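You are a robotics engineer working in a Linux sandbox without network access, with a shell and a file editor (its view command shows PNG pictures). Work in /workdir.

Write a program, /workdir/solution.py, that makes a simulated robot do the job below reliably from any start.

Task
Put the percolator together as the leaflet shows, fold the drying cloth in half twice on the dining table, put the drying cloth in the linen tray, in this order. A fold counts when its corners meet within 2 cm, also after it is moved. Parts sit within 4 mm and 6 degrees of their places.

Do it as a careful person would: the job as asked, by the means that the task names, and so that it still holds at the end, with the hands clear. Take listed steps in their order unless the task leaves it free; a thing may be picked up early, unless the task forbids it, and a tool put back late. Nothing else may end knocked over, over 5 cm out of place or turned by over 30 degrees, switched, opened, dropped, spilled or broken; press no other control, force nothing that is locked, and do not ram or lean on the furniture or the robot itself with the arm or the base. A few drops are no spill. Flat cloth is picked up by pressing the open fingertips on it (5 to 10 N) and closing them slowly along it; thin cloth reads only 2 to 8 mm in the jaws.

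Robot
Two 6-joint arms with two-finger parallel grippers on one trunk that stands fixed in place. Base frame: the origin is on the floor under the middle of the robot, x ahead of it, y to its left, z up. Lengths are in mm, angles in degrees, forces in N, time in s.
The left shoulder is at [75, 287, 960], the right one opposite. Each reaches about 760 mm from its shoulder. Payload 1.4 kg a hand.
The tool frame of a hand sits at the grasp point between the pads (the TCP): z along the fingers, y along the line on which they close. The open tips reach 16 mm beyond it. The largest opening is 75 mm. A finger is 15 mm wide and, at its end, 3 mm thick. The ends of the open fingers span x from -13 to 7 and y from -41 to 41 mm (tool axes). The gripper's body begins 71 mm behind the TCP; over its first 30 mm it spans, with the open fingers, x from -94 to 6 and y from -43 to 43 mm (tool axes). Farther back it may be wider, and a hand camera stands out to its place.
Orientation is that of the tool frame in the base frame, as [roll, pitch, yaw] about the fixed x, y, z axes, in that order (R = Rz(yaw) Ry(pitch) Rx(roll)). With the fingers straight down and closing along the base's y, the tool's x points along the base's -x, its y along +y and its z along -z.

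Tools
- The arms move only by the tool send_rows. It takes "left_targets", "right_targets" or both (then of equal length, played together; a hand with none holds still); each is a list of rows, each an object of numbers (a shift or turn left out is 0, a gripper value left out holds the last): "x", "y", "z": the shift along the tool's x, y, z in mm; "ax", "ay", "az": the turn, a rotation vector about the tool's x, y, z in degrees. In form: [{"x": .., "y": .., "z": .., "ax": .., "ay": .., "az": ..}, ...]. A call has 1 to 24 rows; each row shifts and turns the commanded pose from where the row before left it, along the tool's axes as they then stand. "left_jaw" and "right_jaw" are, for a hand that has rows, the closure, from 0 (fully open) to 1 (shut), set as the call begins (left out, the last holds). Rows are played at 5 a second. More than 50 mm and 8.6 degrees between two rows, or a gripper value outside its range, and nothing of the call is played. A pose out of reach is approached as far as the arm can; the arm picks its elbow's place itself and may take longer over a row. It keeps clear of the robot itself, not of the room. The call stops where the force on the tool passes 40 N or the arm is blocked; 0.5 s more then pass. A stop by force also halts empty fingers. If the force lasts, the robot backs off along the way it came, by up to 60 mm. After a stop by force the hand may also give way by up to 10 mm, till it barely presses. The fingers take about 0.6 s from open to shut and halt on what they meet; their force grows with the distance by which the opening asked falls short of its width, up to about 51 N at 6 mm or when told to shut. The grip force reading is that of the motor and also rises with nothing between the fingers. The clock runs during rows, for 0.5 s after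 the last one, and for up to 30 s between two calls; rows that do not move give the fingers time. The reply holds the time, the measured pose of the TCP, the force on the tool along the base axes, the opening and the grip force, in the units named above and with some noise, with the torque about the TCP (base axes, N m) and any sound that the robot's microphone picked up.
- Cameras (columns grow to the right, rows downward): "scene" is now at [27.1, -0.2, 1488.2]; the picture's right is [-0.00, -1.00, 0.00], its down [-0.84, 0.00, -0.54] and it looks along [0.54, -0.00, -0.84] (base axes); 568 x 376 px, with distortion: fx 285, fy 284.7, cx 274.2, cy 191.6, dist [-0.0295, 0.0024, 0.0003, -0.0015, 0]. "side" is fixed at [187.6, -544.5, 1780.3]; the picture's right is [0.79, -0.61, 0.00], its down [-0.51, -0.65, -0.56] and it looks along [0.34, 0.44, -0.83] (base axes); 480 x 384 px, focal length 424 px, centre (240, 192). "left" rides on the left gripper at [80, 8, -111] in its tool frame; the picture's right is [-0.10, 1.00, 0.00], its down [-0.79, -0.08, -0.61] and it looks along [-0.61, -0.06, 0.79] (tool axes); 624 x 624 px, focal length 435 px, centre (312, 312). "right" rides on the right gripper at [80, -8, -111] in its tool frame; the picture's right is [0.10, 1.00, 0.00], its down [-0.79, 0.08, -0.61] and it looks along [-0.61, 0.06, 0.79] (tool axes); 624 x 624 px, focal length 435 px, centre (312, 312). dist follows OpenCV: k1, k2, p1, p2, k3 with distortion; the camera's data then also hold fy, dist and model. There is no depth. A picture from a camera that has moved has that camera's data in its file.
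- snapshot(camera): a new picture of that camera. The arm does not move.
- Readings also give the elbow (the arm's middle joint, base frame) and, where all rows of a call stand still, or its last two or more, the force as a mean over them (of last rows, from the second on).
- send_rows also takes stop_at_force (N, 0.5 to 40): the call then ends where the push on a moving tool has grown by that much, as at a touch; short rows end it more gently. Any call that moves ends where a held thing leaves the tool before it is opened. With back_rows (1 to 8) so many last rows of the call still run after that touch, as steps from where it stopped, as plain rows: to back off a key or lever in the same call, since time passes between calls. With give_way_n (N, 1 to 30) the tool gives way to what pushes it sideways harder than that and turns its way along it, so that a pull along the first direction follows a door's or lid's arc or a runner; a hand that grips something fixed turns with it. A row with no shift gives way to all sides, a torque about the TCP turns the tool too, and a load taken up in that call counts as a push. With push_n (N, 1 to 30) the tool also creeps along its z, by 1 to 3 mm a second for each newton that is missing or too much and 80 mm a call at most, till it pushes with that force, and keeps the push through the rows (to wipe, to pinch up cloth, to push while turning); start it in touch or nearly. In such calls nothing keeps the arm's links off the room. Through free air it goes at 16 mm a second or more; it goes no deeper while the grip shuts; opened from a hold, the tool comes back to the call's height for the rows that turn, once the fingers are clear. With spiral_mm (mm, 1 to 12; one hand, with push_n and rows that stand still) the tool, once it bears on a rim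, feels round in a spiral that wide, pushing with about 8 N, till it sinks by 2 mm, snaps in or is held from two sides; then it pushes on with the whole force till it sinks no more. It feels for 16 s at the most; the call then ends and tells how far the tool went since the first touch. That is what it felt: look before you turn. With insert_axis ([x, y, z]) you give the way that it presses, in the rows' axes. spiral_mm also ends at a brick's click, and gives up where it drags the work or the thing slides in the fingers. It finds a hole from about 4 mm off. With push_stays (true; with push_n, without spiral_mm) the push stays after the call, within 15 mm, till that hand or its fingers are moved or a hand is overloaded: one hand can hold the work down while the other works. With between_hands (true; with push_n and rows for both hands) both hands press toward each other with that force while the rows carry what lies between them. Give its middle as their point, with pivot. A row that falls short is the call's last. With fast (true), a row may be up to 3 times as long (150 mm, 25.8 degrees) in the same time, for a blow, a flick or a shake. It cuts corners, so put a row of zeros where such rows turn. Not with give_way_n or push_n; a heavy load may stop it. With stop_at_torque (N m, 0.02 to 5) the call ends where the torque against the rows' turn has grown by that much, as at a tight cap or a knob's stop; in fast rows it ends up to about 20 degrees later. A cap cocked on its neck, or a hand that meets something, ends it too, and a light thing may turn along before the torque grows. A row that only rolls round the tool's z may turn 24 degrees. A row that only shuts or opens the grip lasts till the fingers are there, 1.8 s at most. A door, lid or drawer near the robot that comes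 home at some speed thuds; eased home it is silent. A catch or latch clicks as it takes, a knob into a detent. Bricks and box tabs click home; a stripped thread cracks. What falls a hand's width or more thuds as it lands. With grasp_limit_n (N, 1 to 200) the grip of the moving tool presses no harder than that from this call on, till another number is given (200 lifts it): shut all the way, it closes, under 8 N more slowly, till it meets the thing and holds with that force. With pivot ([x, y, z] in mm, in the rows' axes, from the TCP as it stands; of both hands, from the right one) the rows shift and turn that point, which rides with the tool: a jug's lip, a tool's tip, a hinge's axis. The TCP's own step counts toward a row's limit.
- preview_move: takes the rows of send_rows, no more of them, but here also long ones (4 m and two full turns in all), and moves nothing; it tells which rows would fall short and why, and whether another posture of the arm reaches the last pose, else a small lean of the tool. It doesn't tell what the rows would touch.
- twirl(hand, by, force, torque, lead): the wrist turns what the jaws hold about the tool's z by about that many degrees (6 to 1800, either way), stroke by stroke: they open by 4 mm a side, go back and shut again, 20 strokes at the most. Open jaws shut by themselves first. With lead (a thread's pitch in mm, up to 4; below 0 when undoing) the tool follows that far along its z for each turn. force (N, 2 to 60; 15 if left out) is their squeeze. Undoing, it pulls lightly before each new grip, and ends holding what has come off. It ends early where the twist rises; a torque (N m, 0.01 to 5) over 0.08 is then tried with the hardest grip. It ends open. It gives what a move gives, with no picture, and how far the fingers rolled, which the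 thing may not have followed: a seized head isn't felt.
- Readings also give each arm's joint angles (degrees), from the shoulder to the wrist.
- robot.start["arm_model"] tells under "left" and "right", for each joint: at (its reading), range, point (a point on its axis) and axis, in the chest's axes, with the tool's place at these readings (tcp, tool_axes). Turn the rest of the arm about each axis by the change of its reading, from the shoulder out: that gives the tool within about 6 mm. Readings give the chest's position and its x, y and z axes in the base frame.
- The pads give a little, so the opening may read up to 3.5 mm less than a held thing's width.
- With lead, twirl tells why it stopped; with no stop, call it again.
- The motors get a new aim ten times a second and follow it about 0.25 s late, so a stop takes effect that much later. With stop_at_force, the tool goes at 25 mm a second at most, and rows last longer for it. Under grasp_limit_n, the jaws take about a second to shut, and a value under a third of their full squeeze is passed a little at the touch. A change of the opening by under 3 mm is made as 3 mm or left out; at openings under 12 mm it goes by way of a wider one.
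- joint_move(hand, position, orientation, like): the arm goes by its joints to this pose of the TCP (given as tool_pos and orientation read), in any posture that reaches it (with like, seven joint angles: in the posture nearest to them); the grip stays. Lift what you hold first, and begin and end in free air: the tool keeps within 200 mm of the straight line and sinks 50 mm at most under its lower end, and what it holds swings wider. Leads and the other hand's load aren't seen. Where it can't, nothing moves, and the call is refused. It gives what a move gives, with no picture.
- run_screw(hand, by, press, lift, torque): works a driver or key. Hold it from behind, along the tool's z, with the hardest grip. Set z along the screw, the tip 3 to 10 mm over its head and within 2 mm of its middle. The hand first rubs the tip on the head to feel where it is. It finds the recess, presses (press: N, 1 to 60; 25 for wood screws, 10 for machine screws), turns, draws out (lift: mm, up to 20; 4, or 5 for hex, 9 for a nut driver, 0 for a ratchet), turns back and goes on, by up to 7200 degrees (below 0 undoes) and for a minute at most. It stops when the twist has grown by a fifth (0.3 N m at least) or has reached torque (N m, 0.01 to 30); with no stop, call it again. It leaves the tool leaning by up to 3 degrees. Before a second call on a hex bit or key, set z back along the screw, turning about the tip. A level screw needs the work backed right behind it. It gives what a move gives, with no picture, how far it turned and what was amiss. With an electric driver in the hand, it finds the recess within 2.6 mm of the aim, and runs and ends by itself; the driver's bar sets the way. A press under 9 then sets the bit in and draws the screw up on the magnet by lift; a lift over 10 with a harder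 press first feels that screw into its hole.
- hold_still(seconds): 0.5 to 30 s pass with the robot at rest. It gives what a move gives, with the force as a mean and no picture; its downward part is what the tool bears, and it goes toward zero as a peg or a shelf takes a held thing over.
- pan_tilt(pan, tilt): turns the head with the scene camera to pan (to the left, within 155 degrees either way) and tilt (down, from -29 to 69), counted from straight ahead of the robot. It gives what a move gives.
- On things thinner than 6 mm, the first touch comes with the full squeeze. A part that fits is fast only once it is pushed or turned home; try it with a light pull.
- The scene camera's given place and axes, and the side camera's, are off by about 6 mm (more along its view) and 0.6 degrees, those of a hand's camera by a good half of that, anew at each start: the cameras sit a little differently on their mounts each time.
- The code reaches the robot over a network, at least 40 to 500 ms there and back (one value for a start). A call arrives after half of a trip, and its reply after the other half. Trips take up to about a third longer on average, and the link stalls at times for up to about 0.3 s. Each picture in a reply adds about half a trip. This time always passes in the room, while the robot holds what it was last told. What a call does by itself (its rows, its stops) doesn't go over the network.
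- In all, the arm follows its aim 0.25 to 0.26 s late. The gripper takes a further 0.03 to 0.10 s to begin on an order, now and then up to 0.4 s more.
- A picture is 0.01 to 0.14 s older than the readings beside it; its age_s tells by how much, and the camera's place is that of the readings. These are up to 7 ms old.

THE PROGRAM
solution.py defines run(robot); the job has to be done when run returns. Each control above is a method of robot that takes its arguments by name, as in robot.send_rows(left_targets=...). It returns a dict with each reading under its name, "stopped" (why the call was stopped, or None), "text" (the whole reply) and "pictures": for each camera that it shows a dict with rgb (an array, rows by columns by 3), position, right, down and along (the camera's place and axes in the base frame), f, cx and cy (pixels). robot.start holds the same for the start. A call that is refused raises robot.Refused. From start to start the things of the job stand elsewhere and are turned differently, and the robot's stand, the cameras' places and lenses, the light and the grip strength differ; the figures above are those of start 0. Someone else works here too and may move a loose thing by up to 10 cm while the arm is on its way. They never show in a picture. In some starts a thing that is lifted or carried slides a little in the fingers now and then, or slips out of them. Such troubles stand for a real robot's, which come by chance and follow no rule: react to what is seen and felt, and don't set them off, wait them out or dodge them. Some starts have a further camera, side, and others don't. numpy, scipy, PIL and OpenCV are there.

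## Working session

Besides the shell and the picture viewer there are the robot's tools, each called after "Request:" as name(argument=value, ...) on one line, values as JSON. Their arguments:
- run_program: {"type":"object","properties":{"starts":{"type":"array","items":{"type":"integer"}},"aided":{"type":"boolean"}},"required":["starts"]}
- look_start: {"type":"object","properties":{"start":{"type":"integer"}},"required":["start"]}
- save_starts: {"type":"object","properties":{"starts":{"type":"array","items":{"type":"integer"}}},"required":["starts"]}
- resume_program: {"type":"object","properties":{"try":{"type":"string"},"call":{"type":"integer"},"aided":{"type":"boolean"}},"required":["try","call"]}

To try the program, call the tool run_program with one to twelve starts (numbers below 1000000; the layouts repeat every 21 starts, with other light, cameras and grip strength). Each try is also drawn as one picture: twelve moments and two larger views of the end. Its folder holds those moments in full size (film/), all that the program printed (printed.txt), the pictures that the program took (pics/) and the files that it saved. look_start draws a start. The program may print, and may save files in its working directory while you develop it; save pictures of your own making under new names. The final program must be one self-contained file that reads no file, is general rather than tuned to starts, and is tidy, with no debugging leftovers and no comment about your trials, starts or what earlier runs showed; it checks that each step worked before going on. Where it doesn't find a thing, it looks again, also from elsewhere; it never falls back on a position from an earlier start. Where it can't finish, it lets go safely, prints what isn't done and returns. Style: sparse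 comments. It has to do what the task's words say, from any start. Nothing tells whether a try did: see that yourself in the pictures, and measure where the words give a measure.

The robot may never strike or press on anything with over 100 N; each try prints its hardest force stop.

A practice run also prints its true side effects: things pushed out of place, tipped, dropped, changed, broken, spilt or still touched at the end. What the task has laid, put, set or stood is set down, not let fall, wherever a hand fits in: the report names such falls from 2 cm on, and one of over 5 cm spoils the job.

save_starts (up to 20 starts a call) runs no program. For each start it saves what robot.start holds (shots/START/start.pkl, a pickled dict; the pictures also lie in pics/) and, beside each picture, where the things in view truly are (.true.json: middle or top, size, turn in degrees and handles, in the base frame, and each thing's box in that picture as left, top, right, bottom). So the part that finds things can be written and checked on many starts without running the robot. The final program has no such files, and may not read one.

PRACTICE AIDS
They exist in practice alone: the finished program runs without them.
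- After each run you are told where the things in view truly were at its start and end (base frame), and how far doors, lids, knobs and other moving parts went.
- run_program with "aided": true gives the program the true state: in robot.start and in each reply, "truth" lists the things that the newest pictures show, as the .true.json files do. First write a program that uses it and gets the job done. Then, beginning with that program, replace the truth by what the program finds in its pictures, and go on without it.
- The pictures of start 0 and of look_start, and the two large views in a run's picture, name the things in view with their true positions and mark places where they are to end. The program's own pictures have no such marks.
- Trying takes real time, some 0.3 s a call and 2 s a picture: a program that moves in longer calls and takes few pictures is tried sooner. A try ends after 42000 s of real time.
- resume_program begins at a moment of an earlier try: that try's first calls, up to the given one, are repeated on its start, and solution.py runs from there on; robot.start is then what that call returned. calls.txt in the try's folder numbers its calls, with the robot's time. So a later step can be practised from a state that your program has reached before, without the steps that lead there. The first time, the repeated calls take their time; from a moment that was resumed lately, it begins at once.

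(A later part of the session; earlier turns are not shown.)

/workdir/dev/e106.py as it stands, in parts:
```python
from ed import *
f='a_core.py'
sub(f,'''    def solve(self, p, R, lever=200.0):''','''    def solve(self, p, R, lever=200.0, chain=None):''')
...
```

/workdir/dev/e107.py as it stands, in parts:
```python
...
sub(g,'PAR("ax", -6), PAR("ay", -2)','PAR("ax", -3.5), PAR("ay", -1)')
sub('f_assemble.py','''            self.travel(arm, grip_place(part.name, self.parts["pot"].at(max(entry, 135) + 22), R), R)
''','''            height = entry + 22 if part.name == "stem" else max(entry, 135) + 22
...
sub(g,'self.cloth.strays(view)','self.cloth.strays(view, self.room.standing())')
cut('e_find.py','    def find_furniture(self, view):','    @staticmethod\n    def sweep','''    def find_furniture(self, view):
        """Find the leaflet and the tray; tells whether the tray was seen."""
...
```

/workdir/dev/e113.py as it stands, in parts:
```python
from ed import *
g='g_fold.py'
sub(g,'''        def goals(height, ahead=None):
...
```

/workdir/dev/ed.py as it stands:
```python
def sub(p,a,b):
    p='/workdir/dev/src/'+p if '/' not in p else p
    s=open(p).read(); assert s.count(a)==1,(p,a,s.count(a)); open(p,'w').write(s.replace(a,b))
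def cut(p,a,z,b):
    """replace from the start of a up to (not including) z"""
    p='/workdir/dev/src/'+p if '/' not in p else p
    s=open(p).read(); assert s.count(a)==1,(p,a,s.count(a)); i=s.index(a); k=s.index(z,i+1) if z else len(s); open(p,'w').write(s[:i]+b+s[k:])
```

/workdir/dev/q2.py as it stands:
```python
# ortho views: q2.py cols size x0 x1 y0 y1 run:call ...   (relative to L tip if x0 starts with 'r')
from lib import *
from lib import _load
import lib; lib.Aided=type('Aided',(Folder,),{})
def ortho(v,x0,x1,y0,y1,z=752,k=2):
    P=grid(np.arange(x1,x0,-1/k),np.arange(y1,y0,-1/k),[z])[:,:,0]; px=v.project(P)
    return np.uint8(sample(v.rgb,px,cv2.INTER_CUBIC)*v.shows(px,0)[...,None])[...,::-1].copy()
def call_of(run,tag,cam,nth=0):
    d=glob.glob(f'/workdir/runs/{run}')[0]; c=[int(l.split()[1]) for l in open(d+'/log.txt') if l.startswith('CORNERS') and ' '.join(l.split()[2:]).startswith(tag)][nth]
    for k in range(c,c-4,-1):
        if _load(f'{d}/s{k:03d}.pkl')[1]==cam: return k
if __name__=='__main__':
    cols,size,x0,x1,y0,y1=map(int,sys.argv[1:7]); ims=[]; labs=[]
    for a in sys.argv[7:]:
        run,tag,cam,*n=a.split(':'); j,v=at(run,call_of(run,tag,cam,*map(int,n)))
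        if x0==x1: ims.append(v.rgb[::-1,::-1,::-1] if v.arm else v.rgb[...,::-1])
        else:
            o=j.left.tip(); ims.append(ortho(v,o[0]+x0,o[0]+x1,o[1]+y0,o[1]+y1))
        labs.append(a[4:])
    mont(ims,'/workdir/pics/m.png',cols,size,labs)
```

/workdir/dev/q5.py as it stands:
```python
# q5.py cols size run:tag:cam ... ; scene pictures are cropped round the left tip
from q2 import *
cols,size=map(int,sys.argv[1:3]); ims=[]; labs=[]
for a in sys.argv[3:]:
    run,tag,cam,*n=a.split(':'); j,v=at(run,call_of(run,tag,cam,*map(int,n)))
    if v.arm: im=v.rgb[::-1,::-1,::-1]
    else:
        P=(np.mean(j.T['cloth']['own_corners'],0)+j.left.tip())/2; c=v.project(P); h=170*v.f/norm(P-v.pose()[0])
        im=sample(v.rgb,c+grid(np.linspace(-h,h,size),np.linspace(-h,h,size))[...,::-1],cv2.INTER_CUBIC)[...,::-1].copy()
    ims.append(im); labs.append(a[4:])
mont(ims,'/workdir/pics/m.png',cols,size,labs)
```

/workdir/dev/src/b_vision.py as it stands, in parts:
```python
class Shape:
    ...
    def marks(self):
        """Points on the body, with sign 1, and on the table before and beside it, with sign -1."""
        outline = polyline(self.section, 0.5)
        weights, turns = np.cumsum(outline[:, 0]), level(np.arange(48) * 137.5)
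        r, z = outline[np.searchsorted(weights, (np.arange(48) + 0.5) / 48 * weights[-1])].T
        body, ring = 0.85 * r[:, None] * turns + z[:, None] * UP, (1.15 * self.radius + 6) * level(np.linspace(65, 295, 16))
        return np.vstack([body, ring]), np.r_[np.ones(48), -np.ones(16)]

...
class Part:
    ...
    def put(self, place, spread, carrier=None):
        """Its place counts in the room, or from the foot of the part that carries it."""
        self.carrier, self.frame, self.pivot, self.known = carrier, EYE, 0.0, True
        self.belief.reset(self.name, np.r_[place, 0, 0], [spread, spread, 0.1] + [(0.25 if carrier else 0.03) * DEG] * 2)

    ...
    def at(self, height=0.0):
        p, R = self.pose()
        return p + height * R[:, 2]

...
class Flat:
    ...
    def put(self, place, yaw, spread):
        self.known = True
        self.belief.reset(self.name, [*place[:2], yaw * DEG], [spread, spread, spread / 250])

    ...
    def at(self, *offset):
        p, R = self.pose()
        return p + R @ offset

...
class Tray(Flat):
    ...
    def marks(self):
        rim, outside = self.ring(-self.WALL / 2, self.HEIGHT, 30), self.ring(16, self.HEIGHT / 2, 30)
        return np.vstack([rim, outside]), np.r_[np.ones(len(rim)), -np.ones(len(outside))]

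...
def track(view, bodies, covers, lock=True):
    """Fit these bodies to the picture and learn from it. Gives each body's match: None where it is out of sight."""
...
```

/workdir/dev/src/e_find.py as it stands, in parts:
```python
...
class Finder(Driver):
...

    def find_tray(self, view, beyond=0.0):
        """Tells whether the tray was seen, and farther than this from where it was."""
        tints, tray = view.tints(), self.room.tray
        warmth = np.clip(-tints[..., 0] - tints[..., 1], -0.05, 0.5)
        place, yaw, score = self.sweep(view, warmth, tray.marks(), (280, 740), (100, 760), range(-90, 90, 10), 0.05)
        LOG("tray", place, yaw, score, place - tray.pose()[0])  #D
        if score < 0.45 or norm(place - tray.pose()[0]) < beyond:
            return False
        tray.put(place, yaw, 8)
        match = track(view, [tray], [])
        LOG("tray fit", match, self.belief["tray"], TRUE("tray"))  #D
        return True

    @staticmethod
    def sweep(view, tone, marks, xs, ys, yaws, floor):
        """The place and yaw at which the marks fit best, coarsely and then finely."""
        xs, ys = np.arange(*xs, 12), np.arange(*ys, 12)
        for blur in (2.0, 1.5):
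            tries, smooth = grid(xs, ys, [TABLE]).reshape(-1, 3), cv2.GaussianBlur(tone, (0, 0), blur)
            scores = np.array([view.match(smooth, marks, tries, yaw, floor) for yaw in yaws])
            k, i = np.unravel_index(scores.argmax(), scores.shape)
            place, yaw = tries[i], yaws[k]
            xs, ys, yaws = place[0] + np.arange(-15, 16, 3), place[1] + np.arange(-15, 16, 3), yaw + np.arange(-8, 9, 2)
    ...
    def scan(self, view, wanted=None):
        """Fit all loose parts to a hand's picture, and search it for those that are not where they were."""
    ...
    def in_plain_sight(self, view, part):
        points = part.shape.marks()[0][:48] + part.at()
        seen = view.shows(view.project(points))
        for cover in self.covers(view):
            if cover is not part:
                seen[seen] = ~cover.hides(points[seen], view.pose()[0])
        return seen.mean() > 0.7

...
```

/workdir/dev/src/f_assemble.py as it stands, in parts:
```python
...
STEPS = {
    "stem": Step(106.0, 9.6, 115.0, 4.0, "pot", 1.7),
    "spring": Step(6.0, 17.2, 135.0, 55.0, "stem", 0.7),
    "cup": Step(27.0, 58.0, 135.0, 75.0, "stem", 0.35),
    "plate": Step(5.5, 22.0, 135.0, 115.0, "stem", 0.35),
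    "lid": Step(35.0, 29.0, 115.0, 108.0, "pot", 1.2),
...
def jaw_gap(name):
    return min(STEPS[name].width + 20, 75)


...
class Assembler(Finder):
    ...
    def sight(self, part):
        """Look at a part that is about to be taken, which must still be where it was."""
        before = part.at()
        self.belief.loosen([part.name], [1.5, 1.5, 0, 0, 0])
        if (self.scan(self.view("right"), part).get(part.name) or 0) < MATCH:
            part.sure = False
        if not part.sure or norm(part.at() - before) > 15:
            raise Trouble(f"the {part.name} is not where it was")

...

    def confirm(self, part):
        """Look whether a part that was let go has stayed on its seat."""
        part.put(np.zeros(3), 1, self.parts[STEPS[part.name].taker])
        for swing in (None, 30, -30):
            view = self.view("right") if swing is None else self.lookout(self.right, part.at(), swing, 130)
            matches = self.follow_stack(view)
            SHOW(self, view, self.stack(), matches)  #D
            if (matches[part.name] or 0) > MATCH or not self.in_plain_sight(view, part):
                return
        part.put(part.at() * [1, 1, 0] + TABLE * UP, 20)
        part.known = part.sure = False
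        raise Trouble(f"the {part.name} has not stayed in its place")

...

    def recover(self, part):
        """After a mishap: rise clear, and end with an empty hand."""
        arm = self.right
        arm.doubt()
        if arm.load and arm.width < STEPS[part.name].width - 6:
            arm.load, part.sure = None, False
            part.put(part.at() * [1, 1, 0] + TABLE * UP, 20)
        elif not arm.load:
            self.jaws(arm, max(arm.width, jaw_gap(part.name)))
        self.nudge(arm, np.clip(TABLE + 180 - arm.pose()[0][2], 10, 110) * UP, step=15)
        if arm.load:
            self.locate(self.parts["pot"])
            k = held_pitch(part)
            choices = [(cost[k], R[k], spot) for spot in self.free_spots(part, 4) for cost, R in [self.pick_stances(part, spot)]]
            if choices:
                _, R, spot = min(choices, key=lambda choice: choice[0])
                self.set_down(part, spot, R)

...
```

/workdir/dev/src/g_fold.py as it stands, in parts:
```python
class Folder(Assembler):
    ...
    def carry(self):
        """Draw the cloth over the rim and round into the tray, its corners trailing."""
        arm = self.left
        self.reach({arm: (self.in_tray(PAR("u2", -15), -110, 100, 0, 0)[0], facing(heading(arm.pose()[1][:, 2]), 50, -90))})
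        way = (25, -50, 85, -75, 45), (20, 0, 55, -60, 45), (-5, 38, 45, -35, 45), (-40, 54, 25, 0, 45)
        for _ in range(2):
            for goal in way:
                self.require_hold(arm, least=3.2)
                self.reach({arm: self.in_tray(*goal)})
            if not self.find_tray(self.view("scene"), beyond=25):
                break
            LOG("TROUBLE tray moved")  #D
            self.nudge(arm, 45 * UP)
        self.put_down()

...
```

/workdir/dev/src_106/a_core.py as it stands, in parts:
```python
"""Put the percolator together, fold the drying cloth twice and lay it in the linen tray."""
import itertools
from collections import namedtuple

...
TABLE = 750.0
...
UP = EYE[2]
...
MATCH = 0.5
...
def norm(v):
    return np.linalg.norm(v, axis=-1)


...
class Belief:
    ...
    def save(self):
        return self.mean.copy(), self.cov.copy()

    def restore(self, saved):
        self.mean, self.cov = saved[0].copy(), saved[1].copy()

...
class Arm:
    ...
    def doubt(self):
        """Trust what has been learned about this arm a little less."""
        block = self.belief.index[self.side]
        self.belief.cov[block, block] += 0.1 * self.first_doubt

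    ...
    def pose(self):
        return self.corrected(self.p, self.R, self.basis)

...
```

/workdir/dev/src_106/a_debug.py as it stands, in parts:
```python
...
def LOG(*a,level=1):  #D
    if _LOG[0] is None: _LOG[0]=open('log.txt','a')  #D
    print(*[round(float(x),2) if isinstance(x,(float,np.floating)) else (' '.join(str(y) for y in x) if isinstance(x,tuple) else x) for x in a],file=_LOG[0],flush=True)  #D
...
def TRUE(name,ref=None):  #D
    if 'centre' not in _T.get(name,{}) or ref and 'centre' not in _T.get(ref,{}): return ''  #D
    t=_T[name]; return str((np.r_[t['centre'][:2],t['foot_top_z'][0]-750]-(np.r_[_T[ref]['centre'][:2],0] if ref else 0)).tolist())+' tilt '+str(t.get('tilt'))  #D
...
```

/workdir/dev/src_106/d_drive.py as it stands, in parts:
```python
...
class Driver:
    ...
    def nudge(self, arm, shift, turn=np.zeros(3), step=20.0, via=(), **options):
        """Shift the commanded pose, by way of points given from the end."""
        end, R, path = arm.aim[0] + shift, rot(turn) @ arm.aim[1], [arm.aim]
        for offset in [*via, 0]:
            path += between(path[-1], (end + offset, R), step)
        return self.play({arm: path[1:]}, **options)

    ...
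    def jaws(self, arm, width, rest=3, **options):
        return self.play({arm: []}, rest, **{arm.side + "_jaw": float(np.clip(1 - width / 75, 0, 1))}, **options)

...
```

View /workdir/pics/m.png

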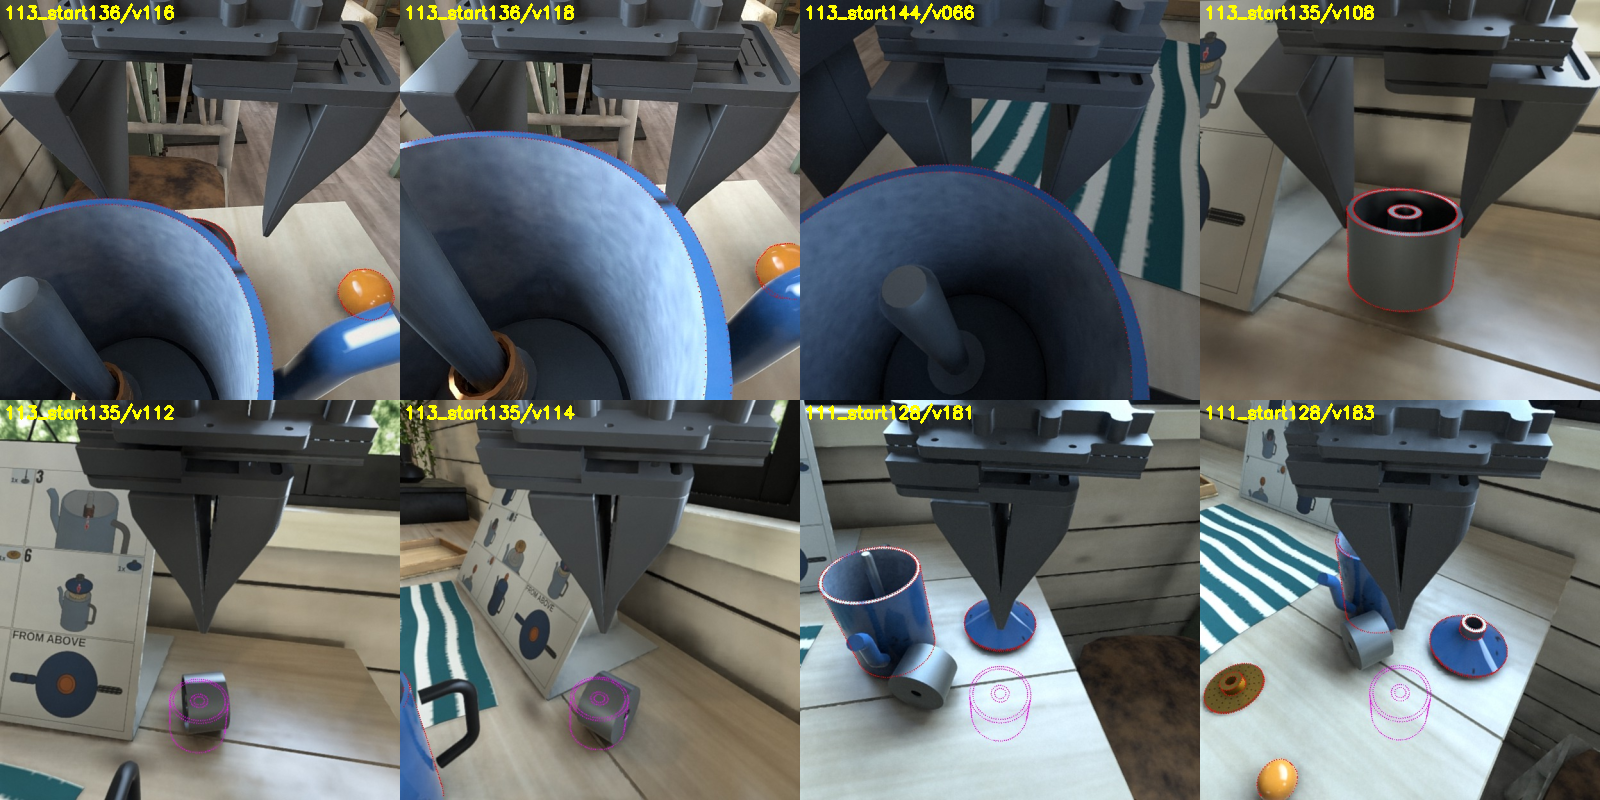

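```bash
cd /workdir/dev && cat > e114.py <<'EOF'
from ed import *
g='g_fold.py'; f='f_assemble.py'
sub(f,'''        if (self.scan(self.view("right"), part).get(part.name) or 0) < MATCH:
            part.sure = False
''','''        match = self.scan(self.view("right"), part).get(part.name)
        if match is not None and match < MATCH:
            part.sure = False
''')
sub(f,'''    def confirm(self, part):
        """Look whether a part that was let go has stayed on its seat."""''','''    def confirm(self, part, fallen=False):
        """Look whether a part that was let go is on its seat."""''')
sub(f,'''> MATCH or not self.in_plain_sight(view, part):
                return
''','''> MATCH or not (fallen or self.in_plain_sight(view, part)):
                return
''')
cut(f,'    def recover(self, part):','        if arm.load:\n            self.locate','''    def recover(self, part):
        """After a mishap: rise clear, and end with an empty hand."""
        arm = self.right
        arm.doubt()
        slipped = arm.load and arm.width < STEPS[part.name].width - 6
        if slipped:
            arm.load, part.sure = None, False
            part.put(part.at() * [1, 1, 0] + TABLE * UP, 20)
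        elif not arm.load:
            self.jaws(arm, max(arm.width, jaw_gap(part.name)))
        self.nudge(arm, np.clip(TABLE + 180 - arm.pose()[0][2], 10, 110) * UP, step=15)
        if slipped:
            self.jaws(arm, 75)
            if norm(part.at() - self.parts["pot"].at()) < 15:
                with contextlib.suppress(Trouble):
                    self.confirm(part, fallen=True)
''')
sub('a_core.py','import itertools\n','import contextlib\nimport itertools\n')
cut('e_find.py','    def find_tray(self, view, beyond=0.0):','    @staticmethod\n    def sweep','''    def find_tray(self, view):
        tints, tray = view.tints(), self.room.tray
        warmth = np.clip(-tints[..., 0] - tints[..., 1], -0.05, 0.5)
        place, yaw, score = self.sweep(view, warmth, tray.marks(), (280, 740), (100, 760), range(-90, 90, 10), 0.05)
        LOG("tray", place, yaw, score, place - tray.pose()[0])  #D
        if score > 0.45:
            tray.put(place, yaw, 8)
            match = track(view, [tray], [])
            LOG("tray fit", match, self.belief["tray"], TRUE("tray"))  #D
        return score > 0.45

    def tray_has_moved(self):
        """Follow the tray if its edges are gone from their place and clearly show nearby."""
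        view, tray, before = self.view("scene"), self.room.tray, self.belief.save()
        place, old = tray.at(0, 0, 0), track(view, [tray], [], lock=False)["tray"] or 0
        LOG("tray stays", old)  #D
        if old < 0.3 and self.find_tray(view) and 20 < norm(tray.at(0, 0, 0) - place) < 120:
            if (track(view, [tray], [])["tray"] or 0) > 0.55:
                return True
        self.belief.restore(before)
        return False

''')
sub(g,'if not self.find_tray(self.view("scene"), beyond=25):','if not self.tray_has_moved():')
EOF
python3 e114.py; cd ..; X=zz V=zz W=170 S='s/ R \[.*//' ./cl.sh 113_start141 113_start139 113_start143 | cut -c1-170
```

```text
== 113_start141
PAR 15 {}
233 pinched spread 472 O [562 -264 1] rel [[-237 -2 0] [8 401 0] [-230 401 0]] 43 [-238 0 0] L [450 94 -2] 2.1
243 strip spread 409 O [464 -249 1] rel [[-16 -8 0] [5 400 2] [1 394 0]] 43 [-4 -6 -2] L [347 108 7] 2.1
249 turned spread 149 O [439 -124 1] rel [[-16 -8 0] [-45 115 79] [-7 107 76]] 43 [38 -8 -3] L [431 69 179] 2.1
261 held spread 196 O [439 -124 1] rel [[-16 -8 0] [3 126 125] [0 130 138]] 43 [-3 4 13] L [365 64 158] 2.1
270 left off spread 37 O [439 -125 1] rel [[-16 -7 0] [-3 6 27] [-4 4 33]] 43 [-1 -2 6] L [408 26 150] 74.4
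278 folded spread 22 O [439 -124 1] rel [[-16 -8 0] [0 -1 2] [4 1 3]] 43 [4 2 1] L [410 27 151] 74.4
293 scooped spread 21 O [438 -125 1] rel [[-15 -7 0] [0 0 2] [4 2 3]] 43 [4 2 1] L [408 12 24] 53.7
300 gripped spread 21 O [438 -125 1] rel [[-15 -7 0] [0 0 2] [4 2 3]] 43 [4 2 1] L [412 13 22] 3.9
305 lifted spread 26 O [437 -111 1] rel [[-16 -7 0] [0 0 2] [6 7 3]] 43 [6 7 1] L [409 15 65] 3.9
320 RESULT spread 21 O [590 344 8] rel [[-1 -13 0] [1 1 1] [-2 8 3]] 43 [-3 7 2] L [439 321 155] 74.7
== 113_start139
PAR 13 {}
252 pinched spread 472 O [542 -296 1] rel [[-237 7 0] [23 401 0] [-213 409 0]] 43 [-236 8 0] L [445 68 -2] 2.2
262 strip spread 405 O [467 -255 3] rel [[-6 -8 -2] [0 397 0] [-5 393 -2]] 43 [-5 -4 -2] L [347 96 9] 2.2
268 turned spread 149 O [434 -144 3] rel [[-7 -7 -2] [-6 119 77] [-4 110 79]] 43 [2 -9 2] L [432 56 182] 2.0
278 held spread 195 O [433 -140 3] rel [[-6 -11 -2] [9 128 118] [6 127 135]] 43 [-3 -1 17] L [365 50 159] 2.0
288 left off spread 34 O [433 -140 3] rel [[-6 -11 -2] [1 7 18] [0 1 29]] 43 [-1 -6 11] L [410 11 152] 75.1
SHORT right hand out of reach approached as far as the arm can: row 5 (row 5: joint 6 at its end (1 is at the shoulder); short by 6.0 mm and 0.0 degrees)
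298 folded spread 18 O [433 -140 3] rel [[-5 -11 -2] [3 5 1] [4 -6 2]] 43 [1 -11 1] L [410 11 151] 75.1
312 scooped spread 18 O [433 -141 3] rel [[-6 -10 -2] [2 6 1] [3 -5 2]] 43 [1 -11 1] L [416 -9 25] 55.3
STOP stopped in row 2 (left hand): the held thing left the tool; the commanded pose is now the measured one
319 gripped spread 18 O [433 -140 3] rel [[-6 -11 -2] [3 5 0] [4 -5 1]] 43 [1 -10 1] L [413 -5 22] 4.3
324 lifted spread 20 O [435 -126 3] rel [[-6 -10 -2] [5 7 1] [5 1 2]] 43 [0 -6 1] L [412 -4 67] 4.3
339 RESULT spread 19 O [555 330 10] rel [[9 -6 -2] [-6 5 1] [2 7 2]] 43 [8 2 1] L [418 279 159] 75.1
== 113_start143
PAR 17 {}
251 pinched spread 471 O [605 -155 1] rel [[-238 -7 0] [-4 402 0] [-242 394 0]] 43 [-238 -8 0] L [483 197 -3] 2.0
261 strip spread 406 O [530 -132 3] rel [[-1 -6 -2] [-1 400 0] [-6 397 -2]] 43 [-5 -3 -2] L [409 221 7] 2.0
267 turned spread 145 O [498 -16 3] rel [[-2 -6 -2] [-7 114 79] [-3 113 77]] 43 [4 -1 -2] L [493 182 182] 2.0
276 held spread 192 O [498 -13 3] rel [[-2 -8 -2] [3 134 125] [4 135 126]] 43 [1 1 1] L [424 174 161] 2.0
284 left off spread 28 O [498 -14 3] rel [[-2 -8 -2] [-5 0 24] [-4 2 24]] 43 [1 2 0] L [469 138 152] 74.9
294 folded spread 8 O [498 -14 3] rel [[-2 -8 -2] [-3 -6 0] [1 -4 2]] 43 [4 2 2] L [468 139 151] 74.9
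308 scooped spread 8 O [498 -14 3] rel [[-2 -8 -2] [-3 -6 0] [1 -5 2]] 43 [4 1 2] L [474 118 25] 54.9
315 gripped spread 8 O [498 -14 3] rel [[-2 -8 -2] [-3 -6 0] [1 -4 2]] 43 [4 2 2] L [477 121 22] 3.8
320 lifted spread 9 O [502 1 2] rel [[-3 -8 -1] [-3 -6 1] [1 -3 2]] 43 [4 3 1] L [477 122 68] 3.8
335 RESULT spread 12 O [597 457 10] rel [[8 -3 -2] [11 -4 -1] [6 1 3]] 43 [-5 5 4] L [459 399 160] 75.0
```

```bash
cd /workdir/dev && python3 q5.py 4 400 113_start141:strip:left 113_start141:turned:scene 113_start141:folded:left 113_start141:RESULT:left 113_start143:strip:left 113_start143:turned:scene 113_start143:folded:left 113_start139:folded:left
```

```text
(no output)
```

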